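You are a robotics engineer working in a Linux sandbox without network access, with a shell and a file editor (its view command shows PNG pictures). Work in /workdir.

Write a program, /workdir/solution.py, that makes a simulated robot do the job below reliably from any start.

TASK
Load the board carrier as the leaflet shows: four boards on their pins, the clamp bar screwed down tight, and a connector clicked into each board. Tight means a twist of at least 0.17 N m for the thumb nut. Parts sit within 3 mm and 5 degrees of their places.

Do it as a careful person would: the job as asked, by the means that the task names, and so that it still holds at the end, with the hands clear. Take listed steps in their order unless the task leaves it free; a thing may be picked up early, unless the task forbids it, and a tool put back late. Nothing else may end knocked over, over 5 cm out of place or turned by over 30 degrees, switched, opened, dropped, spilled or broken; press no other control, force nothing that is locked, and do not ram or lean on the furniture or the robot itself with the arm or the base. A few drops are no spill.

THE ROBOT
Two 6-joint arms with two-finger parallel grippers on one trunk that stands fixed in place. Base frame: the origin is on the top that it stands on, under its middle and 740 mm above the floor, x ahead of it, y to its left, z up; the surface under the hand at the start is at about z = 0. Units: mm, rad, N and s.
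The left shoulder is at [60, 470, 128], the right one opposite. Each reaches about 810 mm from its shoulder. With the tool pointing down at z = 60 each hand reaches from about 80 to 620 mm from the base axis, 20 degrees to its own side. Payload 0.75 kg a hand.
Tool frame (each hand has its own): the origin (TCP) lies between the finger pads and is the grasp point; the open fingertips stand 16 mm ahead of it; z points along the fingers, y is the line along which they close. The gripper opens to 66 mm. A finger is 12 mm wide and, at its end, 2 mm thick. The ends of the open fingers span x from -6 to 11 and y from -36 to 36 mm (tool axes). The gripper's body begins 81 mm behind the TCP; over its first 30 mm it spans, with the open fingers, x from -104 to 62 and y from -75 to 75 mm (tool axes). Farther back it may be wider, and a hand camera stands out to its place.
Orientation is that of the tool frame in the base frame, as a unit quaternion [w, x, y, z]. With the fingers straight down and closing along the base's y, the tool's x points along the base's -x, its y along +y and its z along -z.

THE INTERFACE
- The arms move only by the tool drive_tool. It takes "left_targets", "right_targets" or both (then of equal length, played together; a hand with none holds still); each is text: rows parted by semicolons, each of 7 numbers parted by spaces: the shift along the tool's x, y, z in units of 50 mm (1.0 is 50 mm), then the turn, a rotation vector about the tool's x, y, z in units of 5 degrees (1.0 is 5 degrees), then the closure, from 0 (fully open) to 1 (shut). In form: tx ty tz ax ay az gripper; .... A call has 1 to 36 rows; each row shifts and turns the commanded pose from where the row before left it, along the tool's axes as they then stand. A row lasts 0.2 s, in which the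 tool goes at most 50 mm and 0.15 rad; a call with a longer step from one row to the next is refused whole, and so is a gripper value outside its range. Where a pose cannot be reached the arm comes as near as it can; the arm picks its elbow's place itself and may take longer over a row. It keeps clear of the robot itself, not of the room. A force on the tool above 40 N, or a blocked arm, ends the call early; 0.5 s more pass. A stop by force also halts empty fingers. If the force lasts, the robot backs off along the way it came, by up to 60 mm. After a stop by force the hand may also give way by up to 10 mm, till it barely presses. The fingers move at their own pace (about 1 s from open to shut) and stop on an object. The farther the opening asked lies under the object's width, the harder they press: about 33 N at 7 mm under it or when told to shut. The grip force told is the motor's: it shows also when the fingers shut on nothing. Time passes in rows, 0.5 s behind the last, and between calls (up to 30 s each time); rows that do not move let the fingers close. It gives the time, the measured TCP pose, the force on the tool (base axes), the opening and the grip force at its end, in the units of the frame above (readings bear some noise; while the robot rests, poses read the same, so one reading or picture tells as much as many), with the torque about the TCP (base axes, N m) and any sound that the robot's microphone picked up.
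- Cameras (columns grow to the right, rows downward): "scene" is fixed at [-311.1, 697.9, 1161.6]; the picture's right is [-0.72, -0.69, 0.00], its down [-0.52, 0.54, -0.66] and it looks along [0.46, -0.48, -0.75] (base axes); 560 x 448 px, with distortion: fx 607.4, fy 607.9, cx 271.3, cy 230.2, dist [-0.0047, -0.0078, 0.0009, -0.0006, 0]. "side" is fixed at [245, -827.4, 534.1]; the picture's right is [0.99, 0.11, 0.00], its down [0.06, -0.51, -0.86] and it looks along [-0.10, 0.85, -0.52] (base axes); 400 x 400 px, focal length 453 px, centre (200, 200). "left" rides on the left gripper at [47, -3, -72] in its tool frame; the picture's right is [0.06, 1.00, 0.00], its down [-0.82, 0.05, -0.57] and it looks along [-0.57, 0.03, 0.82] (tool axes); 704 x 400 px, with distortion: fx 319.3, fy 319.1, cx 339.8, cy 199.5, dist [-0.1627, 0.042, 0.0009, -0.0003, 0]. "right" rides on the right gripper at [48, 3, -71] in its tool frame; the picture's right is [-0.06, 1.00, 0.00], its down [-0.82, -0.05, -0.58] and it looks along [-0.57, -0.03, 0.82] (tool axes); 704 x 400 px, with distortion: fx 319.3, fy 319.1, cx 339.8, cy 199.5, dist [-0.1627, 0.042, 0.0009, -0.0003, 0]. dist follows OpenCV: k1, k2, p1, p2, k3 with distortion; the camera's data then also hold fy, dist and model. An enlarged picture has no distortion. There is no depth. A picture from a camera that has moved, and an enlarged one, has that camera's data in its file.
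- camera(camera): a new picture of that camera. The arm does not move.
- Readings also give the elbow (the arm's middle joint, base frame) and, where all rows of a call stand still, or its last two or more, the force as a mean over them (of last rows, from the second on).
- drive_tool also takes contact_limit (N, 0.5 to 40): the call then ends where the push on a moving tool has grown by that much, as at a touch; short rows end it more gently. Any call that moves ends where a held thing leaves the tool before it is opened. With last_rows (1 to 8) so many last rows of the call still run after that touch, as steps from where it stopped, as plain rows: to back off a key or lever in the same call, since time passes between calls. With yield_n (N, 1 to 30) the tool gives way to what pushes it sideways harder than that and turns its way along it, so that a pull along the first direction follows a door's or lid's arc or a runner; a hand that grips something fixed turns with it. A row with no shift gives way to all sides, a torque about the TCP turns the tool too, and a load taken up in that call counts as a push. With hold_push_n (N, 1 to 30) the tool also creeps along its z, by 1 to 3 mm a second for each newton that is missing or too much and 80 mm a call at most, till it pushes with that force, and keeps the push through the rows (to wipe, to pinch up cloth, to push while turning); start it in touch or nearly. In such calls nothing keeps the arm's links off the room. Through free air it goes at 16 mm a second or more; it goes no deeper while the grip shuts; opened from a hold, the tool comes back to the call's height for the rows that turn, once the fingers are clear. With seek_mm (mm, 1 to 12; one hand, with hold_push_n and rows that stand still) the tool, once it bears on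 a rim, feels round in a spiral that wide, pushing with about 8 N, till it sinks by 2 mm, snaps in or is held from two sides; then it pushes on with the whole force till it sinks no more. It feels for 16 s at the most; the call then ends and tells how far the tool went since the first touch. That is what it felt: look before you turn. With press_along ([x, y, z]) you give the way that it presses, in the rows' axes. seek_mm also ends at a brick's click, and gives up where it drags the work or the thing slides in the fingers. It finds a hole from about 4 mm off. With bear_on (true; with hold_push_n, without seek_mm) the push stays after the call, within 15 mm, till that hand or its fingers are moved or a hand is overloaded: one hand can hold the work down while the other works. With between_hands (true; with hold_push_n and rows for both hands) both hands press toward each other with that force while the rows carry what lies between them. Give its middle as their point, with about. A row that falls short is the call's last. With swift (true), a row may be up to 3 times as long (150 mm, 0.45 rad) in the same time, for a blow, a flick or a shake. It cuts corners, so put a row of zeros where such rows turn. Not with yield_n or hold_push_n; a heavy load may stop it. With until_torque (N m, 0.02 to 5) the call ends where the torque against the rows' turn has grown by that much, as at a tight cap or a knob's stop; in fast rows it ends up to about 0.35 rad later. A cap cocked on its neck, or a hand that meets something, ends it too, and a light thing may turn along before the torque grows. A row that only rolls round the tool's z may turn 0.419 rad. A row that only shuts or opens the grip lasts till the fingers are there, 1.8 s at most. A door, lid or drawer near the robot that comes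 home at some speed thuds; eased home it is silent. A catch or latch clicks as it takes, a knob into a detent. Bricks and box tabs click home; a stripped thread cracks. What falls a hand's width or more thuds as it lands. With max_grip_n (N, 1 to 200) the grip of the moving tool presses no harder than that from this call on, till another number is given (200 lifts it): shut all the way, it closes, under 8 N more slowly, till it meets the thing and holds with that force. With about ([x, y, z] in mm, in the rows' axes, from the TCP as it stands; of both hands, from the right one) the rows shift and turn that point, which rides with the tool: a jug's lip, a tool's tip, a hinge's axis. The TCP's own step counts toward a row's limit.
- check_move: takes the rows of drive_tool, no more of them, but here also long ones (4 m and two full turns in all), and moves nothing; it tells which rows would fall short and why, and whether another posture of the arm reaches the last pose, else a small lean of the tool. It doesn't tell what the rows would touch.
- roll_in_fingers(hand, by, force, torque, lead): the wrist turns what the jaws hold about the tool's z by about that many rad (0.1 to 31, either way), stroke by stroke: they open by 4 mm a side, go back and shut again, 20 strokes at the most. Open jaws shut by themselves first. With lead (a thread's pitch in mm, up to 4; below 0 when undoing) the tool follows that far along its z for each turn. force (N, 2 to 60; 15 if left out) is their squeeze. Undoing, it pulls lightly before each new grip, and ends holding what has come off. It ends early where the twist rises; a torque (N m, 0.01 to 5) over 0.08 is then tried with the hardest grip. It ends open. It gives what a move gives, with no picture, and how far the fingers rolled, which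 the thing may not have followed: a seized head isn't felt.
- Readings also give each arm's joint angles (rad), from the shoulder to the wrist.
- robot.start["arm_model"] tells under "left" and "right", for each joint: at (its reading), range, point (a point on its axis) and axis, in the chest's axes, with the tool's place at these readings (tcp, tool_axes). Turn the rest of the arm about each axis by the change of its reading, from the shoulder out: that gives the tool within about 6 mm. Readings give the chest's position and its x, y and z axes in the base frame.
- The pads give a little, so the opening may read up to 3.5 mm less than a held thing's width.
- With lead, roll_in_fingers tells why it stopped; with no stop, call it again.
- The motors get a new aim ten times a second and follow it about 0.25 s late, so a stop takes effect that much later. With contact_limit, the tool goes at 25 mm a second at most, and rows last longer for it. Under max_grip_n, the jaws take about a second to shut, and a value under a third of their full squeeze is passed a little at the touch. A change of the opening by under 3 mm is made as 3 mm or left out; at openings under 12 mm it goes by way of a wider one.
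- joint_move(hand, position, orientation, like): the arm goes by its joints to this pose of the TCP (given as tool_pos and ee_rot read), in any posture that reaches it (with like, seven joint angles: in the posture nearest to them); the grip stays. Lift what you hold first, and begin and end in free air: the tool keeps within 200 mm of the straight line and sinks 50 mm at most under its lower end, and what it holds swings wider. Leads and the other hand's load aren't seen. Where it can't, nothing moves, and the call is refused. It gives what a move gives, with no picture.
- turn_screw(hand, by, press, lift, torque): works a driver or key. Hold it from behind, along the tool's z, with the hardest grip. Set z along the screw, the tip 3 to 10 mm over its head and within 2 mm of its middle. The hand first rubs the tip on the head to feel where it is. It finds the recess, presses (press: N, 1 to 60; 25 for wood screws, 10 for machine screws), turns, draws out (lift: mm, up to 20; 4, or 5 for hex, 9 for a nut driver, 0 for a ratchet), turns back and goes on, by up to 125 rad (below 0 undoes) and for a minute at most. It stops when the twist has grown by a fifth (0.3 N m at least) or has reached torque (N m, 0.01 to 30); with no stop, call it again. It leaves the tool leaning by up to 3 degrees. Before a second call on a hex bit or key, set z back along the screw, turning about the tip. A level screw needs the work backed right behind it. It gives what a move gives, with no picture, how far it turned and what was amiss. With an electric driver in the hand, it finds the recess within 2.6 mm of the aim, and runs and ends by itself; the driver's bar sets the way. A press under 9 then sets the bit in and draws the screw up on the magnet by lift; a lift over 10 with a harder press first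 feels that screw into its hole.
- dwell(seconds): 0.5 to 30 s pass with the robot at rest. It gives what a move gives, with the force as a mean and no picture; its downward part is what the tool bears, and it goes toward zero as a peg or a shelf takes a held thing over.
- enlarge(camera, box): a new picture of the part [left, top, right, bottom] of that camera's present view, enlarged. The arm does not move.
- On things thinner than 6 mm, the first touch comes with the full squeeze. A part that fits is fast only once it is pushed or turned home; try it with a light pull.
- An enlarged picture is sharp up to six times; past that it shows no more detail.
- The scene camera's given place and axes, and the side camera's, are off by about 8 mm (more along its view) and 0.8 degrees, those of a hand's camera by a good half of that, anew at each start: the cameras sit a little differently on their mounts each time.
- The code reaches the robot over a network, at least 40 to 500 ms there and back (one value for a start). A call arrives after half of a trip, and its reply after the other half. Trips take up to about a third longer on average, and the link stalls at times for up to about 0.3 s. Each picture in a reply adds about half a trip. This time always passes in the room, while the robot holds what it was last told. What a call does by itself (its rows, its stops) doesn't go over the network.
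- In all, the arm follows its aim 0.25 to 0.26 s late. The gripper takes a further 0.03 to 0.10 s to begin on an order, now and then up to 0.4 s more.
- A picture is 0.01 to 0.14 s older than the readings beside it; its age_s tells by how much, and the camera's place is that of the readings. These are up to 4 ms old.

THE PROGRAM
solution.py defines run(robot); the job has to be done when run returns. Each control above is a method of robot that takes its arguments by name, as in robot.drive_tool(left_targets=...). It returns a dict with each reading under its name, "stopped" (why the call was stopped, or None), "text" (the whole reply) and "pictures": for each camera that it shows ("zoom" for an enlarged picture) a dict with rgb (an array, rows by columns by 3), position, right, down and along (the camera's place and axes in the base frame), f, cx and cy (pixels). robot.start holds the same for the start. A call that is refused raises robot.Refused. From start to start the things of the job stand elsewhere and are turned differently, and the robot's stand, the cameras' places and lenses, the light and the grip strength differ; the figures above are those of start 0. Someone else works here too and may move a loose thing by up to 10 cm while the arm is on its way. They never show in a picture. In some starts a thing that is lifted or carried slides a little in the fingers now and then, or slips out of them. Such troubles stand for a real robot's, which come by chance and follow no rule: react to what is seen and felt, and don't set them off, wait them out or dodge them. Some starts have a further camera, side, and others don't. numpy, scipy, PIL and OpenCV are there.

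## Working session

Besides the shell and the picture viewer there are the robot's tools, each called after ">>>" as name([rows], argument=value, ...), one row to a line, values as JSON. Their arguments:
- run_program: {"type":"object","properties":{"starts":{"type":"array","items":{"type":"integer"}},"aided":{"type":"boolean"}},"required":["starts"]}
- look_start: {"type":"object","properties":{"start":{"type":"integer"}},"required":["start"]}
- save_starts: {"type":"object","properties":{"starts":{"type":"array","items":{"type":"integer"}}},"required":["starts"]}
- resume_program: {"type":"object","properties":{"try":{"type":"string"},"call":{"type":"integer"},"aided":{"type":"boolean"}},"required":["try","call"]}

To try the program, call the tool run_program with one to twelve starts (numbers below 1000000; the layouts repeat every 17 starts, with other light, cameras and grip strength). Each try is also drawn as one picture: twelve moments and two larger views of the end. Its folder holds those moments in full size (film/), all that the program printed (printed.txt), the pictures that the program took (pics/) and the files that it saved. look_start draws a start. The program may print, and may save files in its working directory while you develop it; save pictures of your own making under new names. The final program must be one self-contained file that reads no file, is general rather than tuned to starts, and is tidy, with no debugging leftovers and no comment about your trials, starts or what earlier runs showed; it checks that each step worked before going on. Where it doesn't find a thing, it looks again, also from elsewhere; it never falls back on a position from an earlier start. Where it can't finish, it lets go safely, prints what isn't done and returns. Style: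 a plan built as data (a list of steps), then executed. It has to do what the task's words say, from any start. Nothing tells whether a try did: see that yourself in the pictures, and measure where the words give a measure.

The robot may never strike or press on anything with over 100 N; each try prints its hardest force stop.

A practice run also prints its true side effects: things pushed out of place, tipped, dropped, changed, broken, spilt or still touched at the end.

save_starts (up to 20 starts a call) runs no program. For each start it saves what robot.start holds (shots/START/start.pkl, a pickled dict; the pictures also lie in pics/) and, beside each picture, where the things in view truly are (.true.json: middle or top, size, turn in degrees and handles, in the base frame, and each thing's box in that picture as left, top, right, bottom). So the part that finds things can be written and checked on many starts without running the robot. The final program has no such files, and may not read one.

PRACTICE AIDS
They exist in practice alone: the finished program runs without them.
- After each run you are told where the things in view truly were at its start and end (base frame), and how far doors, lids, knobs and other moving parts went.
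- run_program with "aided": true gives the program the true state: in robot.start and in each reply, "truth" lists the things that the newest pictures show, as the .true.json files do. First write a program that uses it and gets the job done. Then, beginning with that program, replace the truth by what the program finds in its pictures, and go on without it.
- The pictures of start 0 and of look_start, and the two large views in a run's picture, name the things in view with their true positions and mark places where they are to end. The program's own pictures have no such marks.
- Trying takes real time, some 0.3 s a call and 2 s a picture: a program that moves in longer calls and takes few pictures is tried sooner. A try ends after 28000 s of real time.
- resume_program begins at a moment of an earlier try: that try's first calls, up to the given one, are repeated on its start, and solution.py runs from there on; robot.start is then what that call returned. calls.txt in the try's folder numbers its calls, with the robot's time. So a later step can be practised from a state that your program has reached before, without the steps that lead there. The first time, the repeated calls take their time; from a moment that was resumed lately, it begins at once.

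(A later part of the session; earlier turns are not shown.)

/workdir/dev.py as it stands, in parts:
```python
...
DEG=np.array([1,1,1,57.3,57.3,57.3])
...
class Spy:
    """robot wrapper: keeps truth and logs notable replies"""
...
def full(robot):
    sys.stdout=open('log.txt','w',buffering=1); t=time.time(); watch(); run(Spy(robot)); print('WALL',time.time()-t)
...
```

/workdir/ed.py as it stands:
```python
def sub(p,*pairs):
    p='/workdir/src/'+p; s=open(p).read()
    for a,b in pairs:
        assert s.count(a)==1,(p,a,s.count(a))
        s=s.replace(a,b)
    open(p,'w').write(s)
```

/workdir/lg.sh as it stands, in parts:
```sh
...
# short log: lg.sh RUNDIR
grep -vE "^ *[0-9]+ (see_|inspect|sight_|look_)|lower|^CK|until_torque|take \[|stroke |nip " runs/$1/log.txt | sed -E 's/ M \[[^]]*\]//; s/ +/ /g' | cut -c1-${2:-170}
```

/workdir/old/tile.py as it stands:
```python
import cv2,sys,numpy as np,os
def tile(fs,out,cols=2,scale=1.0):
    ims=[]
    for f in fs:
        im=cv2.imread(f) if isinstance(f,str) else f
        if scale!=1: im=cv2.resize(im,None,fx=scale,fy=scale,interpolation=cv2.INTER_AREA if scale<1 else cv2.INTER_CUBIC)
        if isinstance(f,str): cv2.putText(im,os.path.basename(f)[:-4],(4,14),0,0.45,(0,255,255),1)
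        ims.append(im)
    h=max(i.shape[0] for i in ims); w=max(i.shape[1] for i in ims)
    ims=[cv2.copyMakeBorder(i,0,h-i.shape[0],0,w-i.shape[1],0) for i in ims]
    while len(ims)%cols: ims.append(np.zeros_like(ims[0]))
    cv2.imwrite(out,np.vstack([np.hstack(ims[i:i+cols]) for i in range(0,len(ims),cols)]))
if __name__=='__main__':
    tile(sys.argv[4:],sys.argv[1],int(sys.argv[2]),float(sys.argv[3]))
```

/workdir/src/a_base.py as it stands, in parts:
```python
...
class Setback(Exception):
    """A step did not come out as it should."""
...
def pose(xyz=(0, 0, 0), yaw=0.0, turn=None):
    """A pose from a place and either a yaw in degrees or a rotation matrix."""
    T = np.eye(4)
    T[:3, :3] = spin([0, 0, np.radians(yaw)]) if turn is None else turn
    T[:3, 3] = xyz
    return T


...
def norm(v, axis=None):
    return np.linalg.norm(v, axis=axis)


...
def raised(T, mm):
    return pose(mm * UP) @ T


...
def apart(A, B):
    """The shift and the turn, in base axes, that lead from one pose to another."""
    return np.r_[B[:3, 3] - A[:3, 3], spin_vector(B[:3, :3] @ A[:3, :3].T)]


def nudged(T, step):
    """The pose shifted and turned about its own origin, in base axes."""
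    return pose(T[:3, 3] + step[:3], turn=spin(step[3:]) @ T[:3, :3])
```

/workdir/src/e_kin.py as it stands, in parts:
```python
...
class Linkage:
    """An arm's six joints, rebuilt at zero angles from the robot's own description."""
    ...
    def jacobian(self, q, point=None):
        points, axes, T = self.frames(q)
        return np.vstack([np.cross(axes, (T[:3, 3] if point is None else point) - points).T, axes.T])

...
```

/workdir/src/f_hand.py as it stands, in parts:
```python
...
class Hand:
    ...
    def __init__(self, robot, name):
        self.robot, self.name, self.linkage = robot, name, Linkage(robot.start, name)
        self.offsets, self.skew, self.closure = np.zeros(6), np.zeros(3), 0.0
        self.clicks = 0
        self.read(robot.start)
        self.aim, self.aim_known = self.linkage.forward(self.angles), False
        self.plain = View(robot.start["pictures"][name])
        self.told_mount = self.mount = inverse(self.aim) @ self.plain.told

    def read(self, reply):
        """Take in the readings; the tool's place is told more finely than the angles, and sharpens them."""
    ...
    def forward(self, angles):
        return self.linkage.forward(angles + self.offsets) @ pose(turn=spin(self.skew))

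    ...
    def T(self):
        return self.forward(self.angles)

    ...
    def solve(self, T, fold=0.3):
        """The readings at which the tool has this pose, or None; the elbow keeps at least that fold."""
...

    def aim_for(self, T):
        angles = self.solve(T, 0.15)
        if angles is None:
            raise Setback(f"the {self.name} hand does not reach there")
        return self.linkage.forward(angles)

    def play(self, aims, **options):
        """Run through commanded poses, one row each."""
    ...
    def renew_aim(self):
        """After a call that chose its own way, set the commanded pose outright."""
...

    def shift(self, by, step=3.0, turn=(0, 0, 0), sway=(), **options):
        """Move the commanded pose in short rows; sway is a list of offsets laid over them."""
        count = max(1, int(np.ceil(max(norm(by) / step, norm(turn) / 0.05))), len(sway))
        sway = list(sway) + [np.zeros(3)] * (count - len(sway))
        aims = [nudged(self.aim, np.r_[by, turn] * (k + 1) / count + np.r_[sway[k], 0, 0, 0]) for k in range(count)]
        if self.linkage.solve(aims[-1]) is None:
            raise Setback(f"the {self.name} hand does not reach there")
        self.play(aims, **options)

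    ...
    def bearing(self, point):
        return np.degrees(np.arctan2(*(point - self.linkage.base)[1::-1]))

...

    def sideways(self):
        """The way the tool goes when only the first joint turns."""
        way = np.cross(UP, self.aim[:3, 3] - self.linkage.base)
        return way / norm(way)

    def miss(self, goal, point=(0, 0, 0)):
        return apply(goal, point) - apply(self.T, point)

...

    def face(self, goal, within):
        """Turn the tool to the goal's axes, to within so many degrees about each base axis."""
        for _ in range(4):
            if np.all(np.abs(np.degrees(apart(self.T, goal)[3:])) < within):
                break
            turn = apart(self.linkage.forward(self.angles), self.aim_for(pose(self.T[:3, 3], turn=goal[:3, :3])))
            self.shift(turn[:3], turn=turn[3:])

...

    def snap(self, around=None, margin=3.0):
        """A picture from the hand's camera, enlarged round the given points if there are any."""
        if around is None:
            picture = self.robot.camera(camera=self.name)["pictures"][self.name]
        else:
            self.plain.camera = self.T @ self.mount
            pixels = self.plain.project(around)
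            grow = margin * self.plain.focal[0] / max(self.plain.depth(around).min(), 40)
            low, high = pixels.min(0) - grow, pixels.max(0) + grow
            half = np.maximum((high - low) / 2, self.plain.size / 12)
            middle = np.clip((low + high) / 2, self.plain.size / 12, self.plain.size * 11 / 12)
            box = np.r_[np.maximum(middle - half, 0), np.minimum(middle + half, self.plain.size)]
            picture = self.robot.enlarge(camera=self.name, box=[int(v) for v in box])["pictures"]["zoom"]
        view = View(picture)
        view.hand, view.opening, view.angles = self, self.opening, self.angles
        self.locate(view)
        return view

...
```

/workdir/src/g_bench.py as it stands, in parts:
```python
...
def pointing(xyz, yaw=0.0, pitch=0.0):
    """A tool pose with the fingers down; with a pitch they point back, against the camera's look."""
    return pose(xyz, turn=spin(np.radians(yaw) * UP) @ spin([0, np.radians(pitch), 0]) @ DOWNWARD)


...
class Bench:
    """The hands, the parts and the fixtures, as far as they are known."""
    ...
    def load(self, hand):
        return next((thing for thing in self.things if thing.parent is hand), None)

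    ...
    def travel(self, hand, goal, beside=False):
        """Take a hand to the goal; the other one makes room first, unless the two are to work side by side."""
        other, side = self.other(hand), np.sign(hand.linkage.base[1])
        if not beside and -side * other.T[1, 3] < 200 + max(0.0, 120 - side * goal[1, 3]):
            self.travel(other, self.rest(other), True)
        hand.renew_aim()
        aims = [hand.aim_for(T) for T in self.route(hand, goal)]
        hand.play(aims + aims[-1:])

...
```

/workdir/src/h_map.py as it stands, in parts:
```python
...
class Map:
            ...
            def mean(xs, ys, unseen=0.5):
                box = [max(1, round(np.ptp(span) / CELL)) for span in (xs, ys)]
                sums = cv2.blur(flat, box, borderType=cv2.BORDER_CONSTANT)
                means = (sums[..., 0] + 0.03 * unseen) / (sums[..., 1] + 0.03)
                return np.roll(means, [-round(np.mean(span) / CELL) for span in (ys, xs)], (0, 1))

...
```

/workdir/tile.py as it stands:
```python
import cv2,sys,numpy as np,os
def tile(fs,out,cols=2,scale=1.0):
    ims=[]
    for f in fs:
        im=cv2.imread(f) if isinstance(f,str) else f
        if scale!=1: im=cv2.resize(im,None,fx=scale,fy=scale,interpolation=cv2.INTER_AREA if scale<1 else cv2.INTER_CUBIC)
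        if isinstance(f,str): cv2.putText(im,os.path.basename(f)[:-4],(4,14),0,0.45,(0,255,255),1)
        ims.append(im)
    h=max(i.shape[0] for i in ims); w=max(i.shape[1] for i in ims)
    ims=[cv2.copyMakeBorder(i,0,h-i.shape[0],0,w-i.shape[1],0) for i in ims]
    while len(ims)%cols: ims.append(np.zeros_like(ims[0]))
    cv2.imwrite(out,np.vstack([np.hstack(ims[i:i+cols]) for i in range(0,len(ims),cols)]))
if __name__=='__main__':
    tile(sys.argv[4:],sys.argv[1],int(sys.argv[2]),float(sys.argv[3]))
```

>>> run_program(starts=[38,39,40,41], aided=true)

```text
start 38: the program ran to its end; ended at 760 s after 359 calls; force stops 0; side effects: none; picture: runs/030_start38/film.png
truly, at the start (base frame, mm): board carrier middle [249.0, 14.0, 31.0], turned -98.0 degrees; sensor board middle [228.0, 356.0, 17.0], turned -76.0 degrees; sensor board middle [243.0, 284.0, 17.0], turned -81.0 degrees; sensor board middle [310.0, 374.0, 17.0], turned -79.0 degrees; sensor board middle [325.0, 302.0, 17.0], turned -75.0 degrees; clamp bar middle [365.0, 2.0, 17.0], turned -88.0 degrees; sensor connector middle [112.0, -175.0, 19.0], turned 25.0 degrees; sensor connector middle [251.0, -310.0, 19.0], turned 148.0 degrees; sensor connector middle [428.0, -264.0, 19.0], turned -170.0 degrees; sensor connector middle [117.0, -280.0, 19.0], turned 169.0 degrees; thumb nut middle [421.0, -82.0, 7.0], turned 91.0 degrees; thumb nut middle [235.0, -175.0, 7.0], turned -28.0 degrees; bar rest middle [365.0, 2.0, 6.0], turned -88.0 degrees; carrier leaflet middle [560.0, 53.0, 133.0], turned -86.0 degrees; board rest middle [277.0, 329.0, 6.0], turned -78.0 degrees; red scrap tray middle [265.0, 510.0, 15.0], turned -90.0 degrees
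truly, at the end (base frame, mm): board carrier middle [249.0, 14.0, 31.0], turned -98.0 degrees; sensor board middle [228.0, 356.0, 17.0], turned -76.0 degrees; sensor board middle [243.0, 284.0, 17.0], turned -81.0 degrees; sensor board middle [310.0, 374.0, 17.0], turned -79.0 degrees; sensor board middle [325.0, 302.0, 17.0], turned -75.0 degrees; clamp bar middle [365.0, 2.0, 17.0], turned -88.0 degrees; sensor connector middle [111.0, -178.0, 19.0], turned 26.0 degrees; sensor connector middle [250.0, -313.0, 19.0], turned 149.0 degrees; sensor connector middle [428.0, -264.0, 19.0], turned -170.0 degrees; sensor connector middle [116.0, -287.0, 19.0], turned 171.0 degrees; thumb nut middle [447.0, -142.0, 7.0], turned 95.0 degrees; thumb nut middle [235.0, -176.0, 7.0], turned -22.0 degrees; scorched sensor plug middle [364.0, 680.0, 19.0], turned -84.0 degrees; red scrap tray middle [265.0, 510.0, 15.0], turned -90.0 degrees; bar rest middle [365.0, 2.0, 6.0], turned -88.0 degrees; sensor unit leaflet middle [553.0, 710.0, 133.0], turned -90.0 degrees
[ WARN:0@394.398] global loadsave.cpp:1063 imwrite_ Unsupported depth image for selected encoder is fallbacked to CV_8U.

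start 39: the program ran to its end; ended at 811 s after 420 calls; force stops 0; side effects: none; picture: runs/030_start39/film.png
truly, at the start (base frame, mm): board carrier middle [180.0, 32.0, 31.0], turned 107.0 degrees; sensor board middle [329.0, 344.0, 17.0], turned -94.0 degrees; sensor board middle [321.0, 270.0, 17.0], turned -99.0 degrees; sensor board middle [412.0, 336.0, 17.0], turned -97.0 degrees; sensor board middle [405.0, 262.0, 17.0], turned -93.0 degrees; clamp bar middle [435.0, 60.0, 17.0], turned -89.0 degrees; sensor connector middle [215.0, -240.0, 19.0], turned -57.0 degrees; sensor connector middle [368.0, -171.0, 19.0], turned 73.0 degrees; sensor connector middle [331.0, 90.0, 19.0], turned -177.0 degrees; sensor connector middle [323.0, -196.0, 19.0], turned 116.0 degrees; thumb nut middle [302.0, -297.0, 7.0], turned -32.0 degrees; thumb nut middle [473.0, -344.0, 7.0], turned 115.0 degrees; bar rest middle [435.0, 60.0, 6.0], turned -89.0 degrees; board rest middle [367.0, 303.0, 6.0], turned -96.0 degrees; carrier leaflet middle [595.0, 25.0, 133.0], turned -96.0 degrees; red scrap tray middle [315.0, 510.0, 15.0], turned -90.0 degrees
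truly, at the end (base frame, mm): board carrier middle [180.0, 32.0, 31.0], turned 107.0 degrees; sensor board middle [329.0, 344.0, 17.0], turned -94.0 degrees; sensor board middle [321.0, 270.0, 17.0], turned -99.0 degrees; sensor board middle [412.0, 336.0, 17.0], turned -97.0 degrees; sensor board middle [405.0, 262.0, 17.0], turned -93.0 degrees; clamp bar middle [435.0, 60.0, 17.0], turned -89.0 degrees; sensor connector middle [212.0, -244.0, 19.0], turned -57.0 degrees; sensor connector middle [367.0, -172.0, 19.0], turned 74.0 degrees; sensor connector middle [331.0, 90.0, 19.0], turned -178.0 degrees; sensor connector middle [322.0, -198.0, 19.0], turned 117.0 degrees; thumb nut middle [302.0, -298.0, 7.0], turned -23.0 degrees; thumb nut middle [518.0, -370.0, 7.0], turned 110.0 degrees; red scrap tray middle [315.0, 510.0, 15.0], turned -90.0 degrees; board rest middle [367.0, 303.0, 6.0], turned -96.0 degrees; bar rest middle [435.0, 60.0, 6.0], turned -89.0 degrees; carrier leaflet middle [595.0, 25.0, 133.0], turned -96.0 degrees
[ WARN:0@422.599] global loadsave.cpp:1063 imwrite_ Unsupported depth image for selected encoder is fallbacked to CV_8U.

start 40: the program ran to its end; ended at 825 s after 470 calls; force stops 0; side effects: none; picture: runs/030_start40/film.png
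truly, at the start (base frame, mm): board carrier middle [188.0, -33.0, 31.0], turned 107.0 degrees; sensor board middle [290.0, 287.0, 17.0], turned -94.0 degrees; sensor board middle [283.0, 213.0, 17.0], turned -99.0 degrees; sensor board middle [374.0, 279.0, 17.0], turned -97.0 degrees; sensor board middle [367.0, 205.0, 17.0], turned -93.0 degrees; clamp bar middle [348.0, -94.0, 17.0], turned -75.0 degrees; sensor connector middle [342.0, -289.0, 19.0], turned 103.0 degrees; sensor connector middle [234.0, -268.0, 19.0], turned 61.0 degrees; sensor connector middle [283.0, -310.0, 19.0], turned 36.0 degrees; sensor connector middle [217.0, -391.0, 19.0], turned 77.0 degrees; thumb nut middle [432.0, -207.0, 7.0], turned -180.0 degrees; thumb nut middle [442.0, -281.0, 7.0], turned -135.0 degrees; bar rest middle [348.0, -94.0, 6.0], turned -75.0 degrees; board rest middle [328.0, 246.0, 6.0], turned -96.0 degrees; carrier leaflet middle [621.0, -46.0, 133.0], turned -90.0 degrees
truly, at the end (base frame, mm): board carrier middle [188.0, -33.0, 31.0], turned 107.0 degrees; sensor board middle [290.0, 287.0, 17.0], turned -94.0 degrees; sensor board middle [283.0, 213.0, 17.0], turned -99.0 degrees; sensor board middle [374.0, 279.0, 17.0], turned -97.0 degrees; sensor board middle [367.0, 205.0, 17.0], turned -93.0 degrees; clamp bar middle [348.0, -94.0, 17.0], turned -75.0 degrees; sensor connector middle [341.0, -290.0, 19.0], turned 103.0 degrees; sensor connector middle [232.0, -272.0, 19.0], turned 60.0 degrees; sensor connector middle [276.0, -313.0, 19.0], turned 35.0 degrees; sensor connector middle [217.0, -391.0, 19.0], turned 77.0 degrees; thumb nut middle [432.0, -207.0, 7.0], turned -180.0 degrees; thumb nut middle [441.0, -281.0, 7.0], turned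 -125.0 degrees; scorched sensor plug middle [414.0, 630.0, 19.0], turned -84.0 degrees; bar rest middle [348.0, -94.0, 6.0], turned -75.0 degrees; sensor unit leaflet middle [603.0, 660.0, 133.0], turned -90.0 degrees; carrier leaflet middle [621.0, -46.0, 133.0], turned -90.0 degrees
[ WARN:0@345.638] global loadsave.cpp:1063 imwrite_ Unsupported depth image for selected encoder is fallbacked to CV_8U.

start 41: the program ran to its end; ended at 913 s after 451 calls; force stops 0; side effects: none; picture: runs/030_start41/film.png
truly, at the start (base frame, mm): board carrier middle [217.0, 47.0, 31.0], turned -126.0 degrees; sensor board middle [199.0, 351.0, 17.0], turned -93.0 degrees; sensor board middle [193.0, 277.0, 17.0], turned -98.0 degrees; sensor board middle [283.0, 344.0, 17.0], turned -96.0 degrees; sensor board middle [276.0, 270.0, 17.0], turned -92.0 degrees; clamp bar middle [414.0, 93.0, 17.0], turned -87.0 degrees; sensor connector middle [563.0, -189.0, 19.0], turned -159.0 degrees; sensor connector middle [372.0, -218.0, 19.0], turned 9.0 degrees; sensor connector middle [381.0, -109.0, 19.0], turned 41.0 degrees; sensor connector middle [317.0, -210.0, 19.0], turned 100.0 degrees; thumb nut middle [328.0, -362.0, 7.0], turned -53.0 degrees; thumb nut middle [406.0, -279.0, 7.0], turned 17.0 degrees; bar rest middle [414.0, 93.0, 6.0], turned -87.0 degrees; carrier leaflet middle [566.0, 96.0, 133.0], turned -88.0 degrees; board rest middle [238.0, 310.0, 6.0], turned -95.0 degrees; red scrap tray middle [315.0, 510.0, 15.0], turned -90.0 degrees
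truly, at the end (base frame, mm): board carrier middle [217.0, 47.0, 31.0], turned -126.0 degrees; sensor board middle [199.0, 351.0, 17.0], turned -93.0 degrees; sensor board middle [193.0, 277.0, 17.0], turned -98.0 degrees; sensor board middle [283.0, 344.0, 17.0], turned -96.0 degrees; sensor board middle [276.0, 270.0, 17.0], turned -92.0 degrees; clamp bar middle [414.0, 93.0, 17.0], turned -87.0 degrees; sensor connector middle [565.0, -189.0, 19.0], turned -159.0 degrees; sensor connector middle [370.0, -219.0, 19.0], turned 9.0 degrees; sensor connector middle [381.0, -109.0, 19.0], turned 41.0 degrees; sensor connector middle [318.0, -213.0, 19.0], turned 99.0 degrees; thumb nut middle [327.0, -364.0, 7.0], turned -56.0 degrees; thumb nut middle [406.0, -280.0, 7.0], turned 22.0 degrees; red scrap tray middle [315.0, 510.0, 15.0], turned -90.0 degrees; board rest middle [238.0, 310.0, 6.0], turned -95.0 degrees; scorched sensor plug middle [414.0, 680.0, 19.0], turned -84.0 degrees; bar rest middle [414.0, 93.0, 6.0], turned -87.0 degrees
```

```bash
cd /workdir; for s in 38 39 40 41; do echo "#### $s"; grep -E "^==|setback|TRUTH| at t|slid|picked|stopped=s" runs/030_start$s/log.txt | sed -E 's/ M \[[^]]*\]//; s/ +/ /g' | awk '/^==/{h=$0;n++;next} /picked/{p=$0;next} /slid/{split($0,a,/[][]/); s=s " |" a[2]; next} {if(h){print h; print p; h=""}; print} END{print n" carries; slid:" s}' | cut -c1-600; done
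```

```text
#### 38
== connector [ 434.68 -264.8 0. ] -169.04864237953876 right 24 0 162
 picked t 337.9 [ 117.7 -181.2 57.39] F [-0.3, 0.6, -3.7] open 10.9
setback the right hand did not get round the connector
 at t 417.2 [ 435.88 -264.41 26.19] F [1.3, 1.6, 1.7] open 40.0
 TRUTH [{'name': 'sensor connector', 'centre': [428.0, -264.0, 19.0], 'size': [24.0, 14.0, 38.0], 'yaw': -170.0, 'tilt': 0, 'foot_top_z': [0.0, 38.0]}]
== nut [427.69 -81.13 0. ] 0.7592357499596751 right 24 12 193
 picked t 337.9 [ 117.7 -181.2 57.39] F [-0.3, 0.6, -3.7] open 10.9
setback the nut is not seen where it should be
 at t 439.9 [424.15 -80.83 58.16] F [0.6, 1.5, 2.1] open 40.0
 TRUTH [{'name': 'thumb nut', 'centre': [447.0, -142.0, 7.0], 'size': [24.0, 24.0, 14.0], 'yaw': 95.0, 'tilt': 0, 'foot_top_z': [0.0, 14.0]}]
10 carries; slid: | 0.5 0.9 -0.6 0.1 -0.4 0.2 | 0.6 0.8 -0.8 0.1 -0.5 -0.1 | 0.4 -0.5 -0.6 -0.3 -0.3 0.6 |-0.4 -0.5 0.3 0.1 0.3 -0.1 | 0.5 0.9 -0.4 -0.3 -0.6 -1.1 | 1.2 0.7 -0.6 -0.1 -0.5 -0.4 | 0.2 -1.2 -0.7 -0.5 -0.4 -0.1 |-0.8 0.1 -0.3 -0.1 0.5 0.1
#### 39
== nut [ 477.42 -338.75 0. ] 2.1240054686027894 right 24 0 213
 picked t 388.6 [ 216.12 -242. 57.51] F [0.2, 0.3, -3.3] open 10.9
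setback the nut is not seen where it should be
 at t 433.0 [ 475.03 -338.26 59.92] F [1.1, 0.1, 1.5] open 39.8
 TRUTH [{'name': 'thumb nut', 'centre': [518.0, -370.0, 7.0], 'size': [24.0, 24.0, 14.0], 'yaw': 110.0, 'tilt': 0, 'foot_top_z': [0.0, 14.0]}]
11 carries; slid: | 0.3 0. -1.6 -1. -0.4 0.1 | 0. 0. -0.3 -0.1 -0.5 0.  | 0.3 -0.4 0. -0.3 -0.5 -0.2 | 0.3 -1.2 -0. 0.1 -0.4 0.3 | 0.3 -0.2 0.5 -0. 0.7 -0.1 | 0.3 0.2 -0.7 -0.6 -0.4 -0.1 | 0.4 1.6 -0.4 1.1 -0.8 -0.5 | 0.3 0.7 -0. 1.3 -0.7 -0.6 | 0. -1. 0. 0.4 -0.4 0.1 |-0.2 0.3 0.4 -0.3 0.4 0.1
#### 40
== connector [ 211.07 -387.57 0. ] 75.6879595539625 right 12 0 175
 picked t 324.5 [ 329.79 -288.96 61.57] F [0.6, 0.2, -3.0] open 10.8
setback no clear way for the right hand
 at t 351.4 [ 331.69 -289.89 66.13] F [0.9, 0.2, -4.5] open 40.0
 TRUTH [{'name': 'sensor connector', 'centre': [342.0, -289.0, 19.0], 'size': [24.0, 14.0, 38.0], 'yaw': 104.0, 'tilt': 0, 'foot_top_z': [0.0, 38.0]}, {'name': 'sensor connector', 'centre': [279.0, -312.0, 19.0], 'size': [24.0, 14.0, 38.0], 'yaw': 36.0, 'tilt': 0, 'foot_top_z': [0.0, 38.0]}]
11 carries; slid: |-0.1 -0.7 0. -0.2 -0.7 -0.3 | 0.2 -0.3 -0.2 -0.2 -0.5 -1.5 | 0.1 -0.4 -0.6 -1. -0.5 -0.7 |-0.1 -0.8 0.1 -0.5 -0.1 -0.1 |-0.1 -0.1 0. -0.3 -0.1 0.  | 0.3 -1.3 0.1 -1.2 -0.7 0.3 | 0.2 0.6 -0.5 -0.1 -0.1 -0.9 | 0.1 -0.4 -0.7 -1.1 -0.5 -0.1 | 0. 0.1 -0.4 -0.3 -0.2 -0.1 | 0.3 0.2 0.5 -0.4 -0. -0. 
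#### 41
10 carries; slid: | 0.1 0. -0.6 -0.1 -0.2 -0.1 |-0. -0.8 -0.4 -2.1 0.1 -0.4 | 0.6 -0.3 -2.4 -0.6 -0.8 0.4 |-0.5 -0.1 0.1 -0.5 0.5 -0.  | 0.1 0.5 0.4 -0.6 0.6 0.2 | 0. 0.6 -1.1 -0.3 1.3 -0.4 |-0.3 0.1 -2. -0.7 1.8 -0.4 | 0.9 -0. -1. 0.4 0.1 0.8 |-0.3 -0.7 0.1 -0.1 0.3 -0.1 |-0.4 -0.4 0. -0.2 0.5 -0.1
```

```bash
cd /workdir
cat > x_hyst.py <<'EOF'
from dev import *
def go(robot):
    b=Bench(robot); rng=np.random.default_rng(1); D=[]
    def move(h,q,rows,tag):
        q0=h.linkage.solve(h.aim); h.play([h.linkage.forward(q0+(q-q0)*(k+1)/rows) for k in range(rows)])
        r=h.reply; D.append((h.name,tag,q.copy(),h.angles.copy(),r[h.name+'_wrist_force'],r[h.name+'_wrist_torque'],r['t'],rows))
    for h,(x,y) in ((b.hands[1],(250,-330)),(b.hands[1],(280,40)),(b.hands[0],(330,100))):
        b.travel(h,pointing((x,y,150),h.bearing(np.array([x,y,0.]))))
        q0=h.linkage.solve(h.aim); sg=np.array([1,1,-1,1,1,1.])
        for k in list(range(0,12))+list(range(12,-12,-1))+list(range(-12,8)): move(h,q0+0.002*k*sg*[1,1,1,2,2,2],1,'ramp')
        for k in range(45):
            move(h,q0+rng.uniform(-1,1,6)*[.02,.02,.02,.04,.04,.04],[1,3,6][k%3],'rand')
        for k in range(2): move(h,h.linkage.solve(h.aim),10,'wait')
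    pickle.dump(D,open('hyst.pkl','wb'))
EOF
cat > solution.py <<'EOF'
import sys; sys.path.insert(0,'/workdir'); import x_hyst
def run(robot): x_hyst.go(robot)
EOF
```

```text
(no output)
```

>>> run_program(starts=[38,36], aided=true)

```text
start 38: the program ran to its end; ended at 466 s after 316 calls; force stops 0; side effects: none; picture: runs/031_start38/film.png
truly, at the start (base frame, mm): board carrier middle [249.0, 14.0, 31.0], turned -98.0 degrees; sensor board middle [228.0, 356.0, 17.0], turned -76.0 degrees; sensor board middle [243.0, 284.0, 17.0], turned -81.0 degrees; sensor board middle [310.0, 374.0, 17.0], turned -79.0 degrees; sensor board middle [325.0, 302.0, 17.0], turned -75.0 degrees; clamp bar middle [365.0, 2.0, 17.0], turned -88.0 degrees; sensor connector middle [112.0, -175.0, 19.0], turned 25.0 degrees; sensor connector middle [251.0, -310.0, 19.0], turned 148.0 degrees; sensor connector middle [428.0, -264.0, 19.0], turned -170.0 degrees; sensor connector middle [117.0, -280.0, 19.0], turned 169.0 degrees; thumb nut middle [421.0, -82.0, 7.0], turned 91.0 degrees; thumb nut middle [235.0, -175.0, 7.0], turned -28.0 degrees; bar rest middle [365.0, 2.0, 6.0], turned -88.0 degrees; carrier leaflet middle [560.0, 53.0, 133.0], turned -86.0 degrees; board rest middle [277.0, 329.0, 6.0], turned -78.0 degrees; red scrap tray middle [265.0, 510.0, 15.0], turned -90.0 degrees
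truly, at the end (base frame, mm): board carrier middle [249.0, 14.0, 31.0], turned -98.0 degrees; sensor board middle [228.0, 356.0, 17.0], turned -76.0 degrees; sensor board middle [243.0, 284.0, 17.0], turned -81.0 degrees; sensor board middle [310.0, 374.0, 17.0], turned -79.0 degrees; sensor board middle [325.0, 302.0, 17.0], turned -75.0 degrees; clamp bar middle [365.0, 2.0, 17.0], turned -88.0 degrees; sensor connector middle [112.0, -175.0, 19.0], turned 25.0 degrees; sensor connector middle [251.0, -310.0, 19.0], turned 148.0 degrees; sensor connector middle [428.0, -264.0, 19.0], turned -170.0 degrees; sensor connector middle [117.0, -280.0, 19.0], turned 169.0 degrees; thumb nut middle [421.0, -82.0, 7.0], turned 91.0 degrees; thumb nut middle [235.0, -175.0, 7.0], turned -28.0 degrees; bar rest middle [365.0, 2.0, 6.0], turned -88.0 degrees; carrier leaflet middle [560.0, 53.0, 133.0], turned -86.0 degrees; board rest middle [277.0, 329.0, 6.0], turned -78.0 degrees; red scrap tray middle [265.0, 510.0, 15.0], turned -90.0 degrees

start 36: the program ran to its end; ended at 344 s after 316 calls; force stops 0; side effects: none; picture: runs/031_start36/film.png
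truly, at the start (base frame, mm): board carrier middle [323.0, -3.0, 31.0], turned -88.0 degrees; sensor board middle [317.0, 314.0, 17.0], turned -80.0 degrees; sensor board middle [327.0, 240.0, 17.0], turned -85.0 degrees; sensor board middle [400.0, 325.0, 17.0], turned -83.0 degrees; sensor board middle [410.0, 252.0, 17.0], turned -79.0 degrees; clamp bar middle [420.0, -20.0, 17.0], turned -90.0 degrees; sensor connector middle [409.0, -214.0, 19.0], turned 149.0 degrees; sensor connector middle [137.0, -61.0, 19.0], turned 16.0 degrees; sensor connector middle [358.0, -291.0, 19.0], turned -84.0 degrees; sensor connector middle [188.0, -106.0, 19.0], turned 136.0 degrees; thumb nut middle [478.0, -299.0, 7.0], turned 3.0 degrees; thumb nut middle [481.0, -62.0, 7.0], turned -142.0 degrees; board rest middle [364.0, 283.0, 6.0], turned -82.0 degrees; carrier leaflet middle [616.0, 74.0, 133.0], turned -91.0 degrees; bar rest middle [420.0, -20.0, 6.0], turned -90.0 degrees; red scrap tray middle [315.0, 460.0, 15.0], turned -90.0 degrees
truly, at the end (base frame, mm): board carrier middle [323.0, -3.0, 31.0], turned -88.0 degrees; sensor board middle [317.0, 314.0, 17.0], turned -80.0 degrees; sensor board middle [327.0, 240.0, 17.0], turned -85.0 degrees; sensor board middle [400.0, 325.0, 17.0], turned -83.0 degrees; sensor board middle [410.0, 252.0, 17.0], turned -79.0 degrees; clamp bar middle [420.0, -20.0, 17.0], turned -90.0 degrees; sensor connector middle [409.0, -214.0, 19.0], turned 149.0 degrees; sensor connector middle [137.0, -61.0, 19.0], turned 16.0 degrees; sensor connector middle [358.0, -291.0, 19.0], turned -84.0 degrees; sensor connector middle [188.0, -106.0, 19.0], turned 136.0 degrees; thumb nut middle [478.0, -299.0, 7.0], turned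 3.0 degrees; thumb nut middle [481.0, -62.0, 7.0], turned -142.0 degrees; bar rest middle [420.0, -20.0, 6.0], turned -90.0 degrees; board rest middle [364.0, 283.0, 6.0], turned -82.0 degrees; carrier leaflet middle [616.0, 74.0, 133.0], turned -91.0 degrees; red scrap tray middle [315.0, 460.0, 15.0], turned -90.0 degrees
```

```bash
cd /workdir; cat > p_hyst.py <<'EOF'
import pickle,numpy as np,cv2,sys
rowsim=[]
for run in sys.argv[1:]:
  D=pickle.load(open(f'runs/{run}/hyst.pkl','rb')); n=len(D)//3
  for p in range(3):
    d=D[p*n:(p+1)*n]; C=np.array([x[2] for x in d]); Q=np.array([x[3] for x in d]); tag=np.array([x[1] for x in d])
    ims=[]
    for j in range(6):
        im=np.full((210,210,3),255,np.uint8); s=(3200 if j<3 else 1500); c0=C[0,j]; q0=Q[tag=='ramp',j].mean()
        P=np.c_[105+(C[:,j]-c0)*s,105-(Q[:,j]-q0)*s].astype(int)
        cv2.polylines(im,[P[tag=='ramp']],False,(255,0,0))
        for k in np.flatnonzero(tag=='rand'):
            cv2.circle(im,tuple(map(int,P[k])),2,(0,0,255) if Q[k,j]>Q[k-1,j]+1e-3 else (0,160,0) if Q[k,j]<Q[k-1,j]-1e-3 else (120,120,120),-1)
        cv2.putText(im,f'j{j+1} {np.mean((C-Q)[tag=="ramp",j])*1e3:.0f}',(3,14),0,.45,(0,0,0)); cv2.rectangle(im,(0,0),(209,209),(0,0,0)); ims.append(im)
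    rowsim.append(np.hstack(ims))
cv2.imwrite('v/a.png',np.vstack(rowsim))
EOF
python p_hyst.py 031_start38 031_start36
```

```text
(no output)
```

View /workdir/v/a.png

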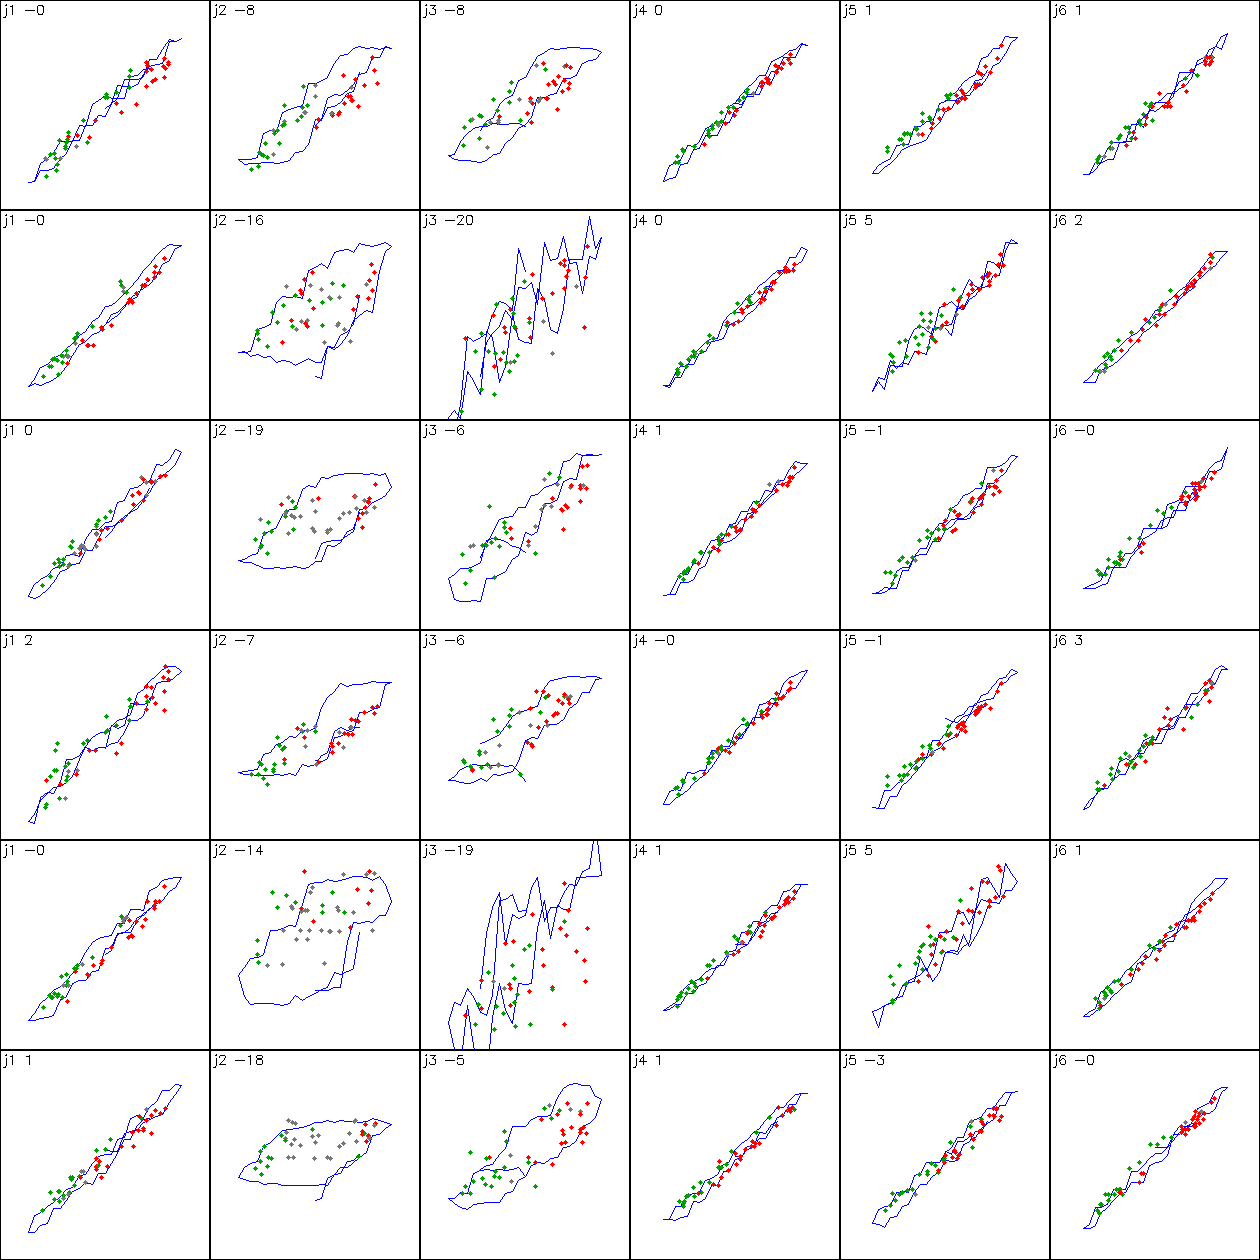

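```bash
cd /workdir; cat > p2.py <<'EOF'
from dev import *
from scipy.optimize import minimize
st=pickle.load(open(sorted(glob.glob('shots/*/start.pkl'))[0],'rb'))
for run in ('031_start38','031_start36'):
  D=pickle.load(open(f'runs/{run}/hyst.pkl','rb')); n=len(D)//3
  for p in range(3):
    d=D[p*n:(p+1)*n]; C=np.array([x[2] for x in d]); Q=np.array([x[3] for x in d]); tag=np.array([x[1] for x in d]); L=Linkage(st,d[0][0])
    out=[];E=np.zeros_like(C)
    for j in range(6):
        def res(v): return Q[1:,j]-np.clip(Q[:-1,j],C[1:,j]-v[0],C[1:,j]-v[1])
        m=(C-Q)[:,j]; r=least_squares(res,[m.mean()+m.std(),m.mean()-m.std()],x_scale=1e-3); E[1:,j]=r.fun
        out.append(f'{r.x[0]*1e3:5.1f}/{r.x[1]*1e3:5.1f} s{r.fun.std()*1e3:.1f}')
    J=L.jacobian(Q[0]); X=E@J.T; u=L.forward(Q[0])[:3,3]-L.base; u[2]=0; rr=norm(u); u/=rr; X[:,:3]=X[:,:3]@np.array([u,np.cross(UP,u),UP]).T
    print(run,p,f'r={rr:.0f}',' | '.join(out))
    for t in ('ramp','rand'):
        x=X[tag==t][1:]; print('     ',t,'sd rad/tan/z',x[:,:3].std(0),'deg',x[:,3:].std(0)*57.3,'autocorr',np.array([np.corrcoef(x[1:,k],x[:-1,k])[0,1] for k in range(6)]))
    print('      wait',((Q[-2:]-Q[-3:-1])@J.T)[:,:3].round(2).tolist())
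EOF
python p2.py
```

```text
031_start38 0 r=235   2.8/ -1.7 s2.4 |  -1.2/-12.9 s2.5 |  -1.4/-16.4 s1.7 |   3.5/ -2.9 s2.3 |   5.0/ -4.5 s2.7 |   4.0/ -1.2 s3.4
      ramp sd rad/tan/z [0.46 0.53 0.4 ] deg [0.12 0.18 0.14] autocorr [ 0.42 -0.01  0.45  0.08 -0.08 -0.08]
      rand sd rad/tan/z [0.68 0.64 0.71] deg [0.18 0.2  0.15] autocorr [-0.36  0.22 -0.17 -0.1  -0.01 -0.19]
      wait [[0.01, 0.17, 0.44], [0.06, 0.12, 0.36]]
031_start38 1 r=553   2.1/ -2.6 s1.2 |  -2.8/-29.6 s3.0 | -13.9/-22.3 s8.5 |   3.4/ -2.6 s2.4 |   8.2/ -1.3 s5.3 |   4.5/ -1.5 s2.1
      ramp sd rad/tan/z [0.51 0.5  1.37] deg [0.17 0.14 0.08] autocorr [0.29 0.05 0.07 0.22 0.11 0.56]
      rand sd rad/tan/z [0.84 0.95 2.09] deg [0.28 0.16 0.17] autocorr [-0.17  0.21 -0.17 -0.21  0.08 -0.11]
      wait [[-0.37, 0.09, -0.69], [-0.01, -0.21, -0.5]]
031_start38 2 r=458   1.6/ -2.8 s1.4 |  -8.3/-33.7 s1.7 |   0.9/-11.9 s2.8 |   3.4/ -2.8 s2.1 |   2.8/ -5.6 s3.5 |   2.2/ -4.5 s3.0
      ramp sd rad/tan/z [0.46 0.4  0.51] deg [0.15 0.14 0.16] autocorr [ 0.12  0.08  0.22  0.36 -0.13 -0.22]
      rand sd rad/tan/z [0.66 0.59 0.99] deg [0.2  0.13 0.17] autocorr [ 0.25 -0.06 -0.    0.1   0.13 -0.15]
      wait [[-0.09, 0.28, 0.33], [-0.26, 0.36, 0.39]]
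031_start36 0 r=236   3.8/ -1.0 s3.0 |   1.1/-15.1 s2.1 |  -0.7/-14.4 s1.9 |   2.5/ -3.3 s2.3 |   2.5/ -4.0 s2.8 |   5.4/  1.0 s3.9
      ramp sd rad/tan/z [0.49 0.5  0.42] deg [0.11 0.15 0.13] autocorr [ 0.35  0.14  0.35  0.09 -0.22 -0.12]
      rand sd rad/tan/z [0.62 0.73 0.8 ] deg [0.15 0.15 0.15] autocorr [ 0.25  0.38  0.15  0.04  0.03 -0.16]
      wait [[0.07, 0.15, 0.41], [0.03, 0.1, 0.34]]
031_start36 1 r=553   1.9/ -2.8 s1.5 |   0.6/-37.0 s3.4 |   1.5/-29.1 s10.8 |   3.8/ -3.1 s2.3 |   5.9/ -5.2 s8.0 |   5.1/ -1.3 s2.5
      ramp sd rad/tan/z [0.6  0.57 1.85] deg [0.19 0.13 0.15] autocorr [ 0.41  0.15 -0.05  0.21  0.01  0.37]
      rand sd rad/tan/z [1.52 0.93 3.4 ] deg [0.53 0.25 0.14] autocorr [-0.21  0.38 -0.09 -0.19 -0.07  0.04]
      wait [[0.18, 0.18, 0.08], [0.11, 0.13, 0.03]]
031_start36 2 r=457   2.4/ -1.9 s1.6 |  -6.9/-36.0 s1.6 |   4.5/-11.6 s3.0 |   4.4/ -3.4 s2.1 |   1.4/ -7.9 s2.9 |   2.2/ -4.2 s2.8
      ramp sd rad/tan/z [0.41 0.6  0.44] deg [0.11 0.13 0.14] autocorr [ 0.21  0.3   0.54 -0.18 -0.23 -0.26]
      rand sd rad/tan/z [0.69 0.77 1.09] deg [0.15 0.16 0.15] autocorr [ 0.16  0.21 -0.05 -0.1   0.22  0.07]
      wait [[-0.49, 0.46, 0.32], [-0.06, 0.17, -0.05]]
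```

```bash
cd /workdir; cp -r src old/src_029
python - <<'EOF'
from ed import sub
s=open('src/f_hand.py').read()
i=s.index('    def face(self'); j=s.index('    def snap(self')
s=s[:i]+'''    def step_to(self, T, learn=1.0):
        """Go to a nearby pose, allowing for each joint's sag and for the play that friction gives it.

        A joint that is to stay is aimed at the middle of its play. What is missed mends the sag.
        """
        wanted, reach = self.angles_for(T), norm((T[:3, 3] - self.linkage.base)[:2])
        play = np.array([2, 0.028 * reach, 6, 3, 3.5, 2.5]) / 1000
        sag = np.array([0, -0.038 * reach, -6.5, 0, 0, 0]) / 1000 + self.drift
        way = np.clip((wanted - self.angles) / np.maximum(0.25 * play, 0.0015), -1, 1)
        step = apart(self.aim, self.linkage.forward(wanted + sag + way * play))
        self.shift(step[:3], 5.0, step[3:])
        self.drift += learn * np.array([0.25, 0.5, 0.5, 0.25, 0.25, 0.25]) * np.clip(wanted - self.angles, -0.012, 0.012)

    def glide(self, goal, within, over=1.5, points=((0, 0, 10),), tries=12):
        """Bring the tool down onto a goal in ever shorter steps, till the given points of it are near enough."""
        self.renew_aim()
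        for _ in range(tries):
            miss = self.miss(goal, points)
            aside, above = norm(miss[:, :2], 1).max(), -miss[:, 2].mean()
            if aside < within and -1.5 < above < over:
                return True
            on_course = aside < max(within, 0.3 * above)
            self.step_to(raised(goal, (0.25 if on_course else 0.6) * above * (above > 4)))
        return aside < within + 1 and abs(above) < over + 1.5

'''+s[j:]
i=s.index('    def sideways(self'); j=s.index('    def miss(self')
s=s[:i]+s[j:]
open('src/f_hand.py','w').write(s)
sub('f_hand.py',('''    def aim_for(self, T):
        angles = self.solve(T, 0.15)
        if angles is None:
            raise Setback(f"the {self.name} hand does not reach there")
        return self.linkage.forward(angles)
''','''    def angles_for(self, T):
        angles = self.solve(T, 0.15)
        if angles is None:
            raise Setback(f"the {self.name} hand does not reach there")
        return angles
'''),('''        self.clicks = 0
''','''        self.drift, self.clicks = np.zeros(6), 0
'''),('''    def shift(self, by, step=3.0, turn=(0, 0, 0), sway=(), **options):
        """Move the commanded pose in short rows; sway is a list of offsets laid over them."""
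        count = max(1, int(np.ceil(max(norm(by) / step, norm(turn) / 0.05))), len(sway))
        sway = list(sway) + [np.zeros(3)] * (count - len(sway))
        aims = [nudged(self.aim, np.r_[by, turn] * (k + 1) / count + np.r_[sway[k], 0, 0, 0]) for k in range(count)]
''','''    def shift(self, by, step=3.0, turn=(0, 0, 0), **options):
        """Move the commanded pose in short rows."""
        count = max(1, int(np.ceil(max(norm(by) / step, norm(turn) / 0.05))))
        aims = [nudged(self.aim, np.r_[by, turn] * (k + 1) / count) for k in range(count)]
'''))
sub('g_bench.py',('aims = [hand.aim_for(T) for T','aims = [hand.linkage.forward(hand.angles_for(T)) for T'))
EOF
cat > x_glide.py <<'EOF'
from dev import *
def go(robot):
    sys.stdout=open('log.txt','w',buffering=1); robot=Spy(robot); b=Bench(robot); rng=np.random.default_rng(1)
    for h,(x,y) in [(b.hands[1],p) for p in ((250,-330),(280,40),(200,-150),(330,-100),(450,-200),(150,-300),(300,0))]+[(b.hands[0],p) for p in ((330,100),(300,330),(220,0),(250,-40),(180,120))]:
        G=pointing((x,y,100),h.bearing(np.array([x,y,0.]))+rng.uniform(-80,80))
        try: b.travel(h,raised(G,45))
        except Setback as e: print(e); continue
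        for k,(z,w,ov) in enumerate(((20,2,3),(0,0.7,1.5))):
            G=pose(np.r_[rng.normal(0,1.5,2),0])@G; n=robot.n; ok=h.glide(raised(G,z),w,ov)
            print(h.name[0] if k==0 else '',(x,y) if k==0 else '',ok,robot.n-n,(apart(raised(G,z),h.T)*DEG).round(1)[:3 if k==0 else 6],end=' | ')
        h.step_to(raised(G,-2.5),0); print('low',apart(G,h.T)[:3].round(1),end=' '); h.shift(-2.5*UP,1.3); print(apart(G,h.T)[:3].round(1),'drift',(h.drift*1e3).round())
EOF
cat > solution.py <<'EOF'
import sys; sys.path.insert(0,'/workdir'); import x_glide
def run(robot): x_glide.go(robot)
EOF
```

```text
(no output)
```

>>> run_program(starts=[38,36], aided=true)

```text
start 38: the program ran to its end; ended at 196 s after 105 calls; force stops 0; side effects: none; picture: runs/032_start38/film.png
truly, at the start (base frame, mm): board carrier middle [249.0, 14.0, 31.0], turned -98.0 degrees; sensor board middle [228.0, 356.0, 17.0], turned -76.0 degrees; sensor board middle [243.0, 284.0, 17.0], turned -81.0 degrees; sensor board middle [310.0, 374.0, 17.0], turned -79.0 degrees; sensor board middle [325.0, 302.0, 17.0], turned -75.0 degrees; clamp bar middle [365.0, 2.0, 17.0], turned -88.0 degrees; sensor connector middle [112.0, -175.0, 19.0], turned 25.0 degrees; sensor connector middle [251.0, -310.0, 19.0], turned 148.0 degrees; sensor connector middle [428.0, -264.0, 19.0], turned -170.0 degrees; sensor connector middle [117.0, -280.0, 19.0], turned 169.0 degrees; thumb nut middle [421.0, -82.0, 7.0], turned 91.0 degrees; thumb nut middle [235.0, -175.0, 7.0], turned -28.0 degrees; bar rest middle [365.0, 2.0, 6.0], turned -88.0 degrees; carrier leaflet middle [560.0, 53.0, 133.0], turned -86.0 degrees; board rest middle [277.0, 329.0, 6.0], turned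 -78.0 degrees; red scrap tray middle [265.0, 510.0, 15.0], turned -90.0 degrees
truly, at the end (base frame, mm): board carrier middle [249.0, 14.0, 31.0], turned -98.0 degrees; sensor board middle [228.0, 356.0, 17.0], turned -76.0 degrees; sensor board middle [243.0, 284.0, 17.0], turned -81.0 degrees; sensor board middle [310.0, 374.0, 17.0], turned -79.0 degrees; sensor board middle [325.0, 302.0, 17.0], turned -75.0 degrees; clamp bar middle [365.0, 2.0, 17.0], turned -88.0 degrees; sensor connector middle [112.0, -175.0, 19.0], turned 25.0 degrees; sensor connector middle [251.0, -310.0, 19.0], turned 148.0 degrees; sensor connector middle [428.0, -264.0, 19.0], turned -170.0 degrees; sensor connector middle [117.0, -280.0, 19.0], turned 169.0 degrees; thumb nut middle [421.0, -82.0, 7.0], turned 91.0 degrees; thumb nut middle [235.0, -175.0, 7.0], turned -28.0 degrees; bar rest middle [365.0, 2.0, 6.0], turned -88.0 degrees; board rest middle [277.0, 329.0, 6.0], turned -78.0 degrees; carrier leaflet middle [560.0, 53.0, 133.0], turned -86.0 degrees; red scrap tray middle [265.0, 510.0, 15.0], turned -90.0 degrees

start 36: the program ran to its end; ended at 164 s after 112 calls; force stops 0; side effects: none; picture: runs/032_start36/film.png
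truly, at the start (base frame, mm): board carrier middle [323.0, -3.0, 31.0], turned -88.0 degrees; sensor board middle [317.0, 314.0, 17.0], turned -80.0 degrees; sensor board middle [327.0, 240.0, 17.0], turned -85.0 degrees; sensor board middle [400.0, 325.0, 17.0], turned -83.0 degrees; sensor board middle [410.0, 252.0, 17.0], turned -79.0 degrees; clamp bar middle [420.0, -20.0, 17.0], turned -90.0 degrees; sensor connector middle [409.0, -214.0, 19.0], turned 149.0 degrees; sensor connector middle [137.0, -61.0, 19.0], turned 16.0 degrees; sensor connector middle [358.0, -291.0, 19.0], turned -84.0 degrees; sensor connector middle [188.0, -106.0, 19.0], turned 136.0 degrees; thumb nut middle [478.0, -299.0, 7.0], turned 3.0 degrees; thumb nut middle [481.0, -62.0, 7.0], turned -142.0 degrees; board rest middle [364.0, 283.0, 6.0], turned -82.0 degrees; carrier leaflet middle [616.0, 74.0, 133.0], turned -91.0 degrees; bar rest middle [420.0, -20.0, 6.0], turned -90.0 degrees; red scrap tray middle [315.0, 460.0, 15.0], turned -90.0 degrees
truly, at the end (base frame, mm): board carrier middle [323.0, -3.0, 31.0], turned -88.0 degrees; sensor board middle [317.0, 314.0, 17.0], turned -80.0 degrees; sensor board middle [327.0, 240.0, 17.0], turned -85.0 degrees; sensor board middle [400.0, 325.0, 17.0], turned -83.0 degrees; sensor board middle [410.0, 252.0, 17.0], turned -79.0 degrees; clamp bar middle [420.0, -20.0, 17.0], turned -90.0 degrees; sensor connector middle [409.0, -214.0, 19.0], turned 149.0 degrees; sensor connector middle [137.0, -61.0, 19.0], turned 16.0 degrees; sensor connector middle [358.0, -291.0, 19.0], turned -84.0 degrees; sensor connector middle [188.0, -106.0, 19.0], turned 136.0 degrees; thumb nut middle [478.0, -299.0, 7.0], turned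 3.0 degrees; thumb nut middle [481.0, -62.0, 7.0], turned -142.0 degrees; board rest middle [364.0, 283.0, 6.0], turned -82.0 degrees; bar rest middle [420.0, -20.0, 6.0], turned -90.0 degrees; red scrap tray middle [315.0, 460.0, 15.0], turned -90.0 degrees; carrier leaflet middle [616.0, 74.0, 133.0], turned -91.0 degrees
```

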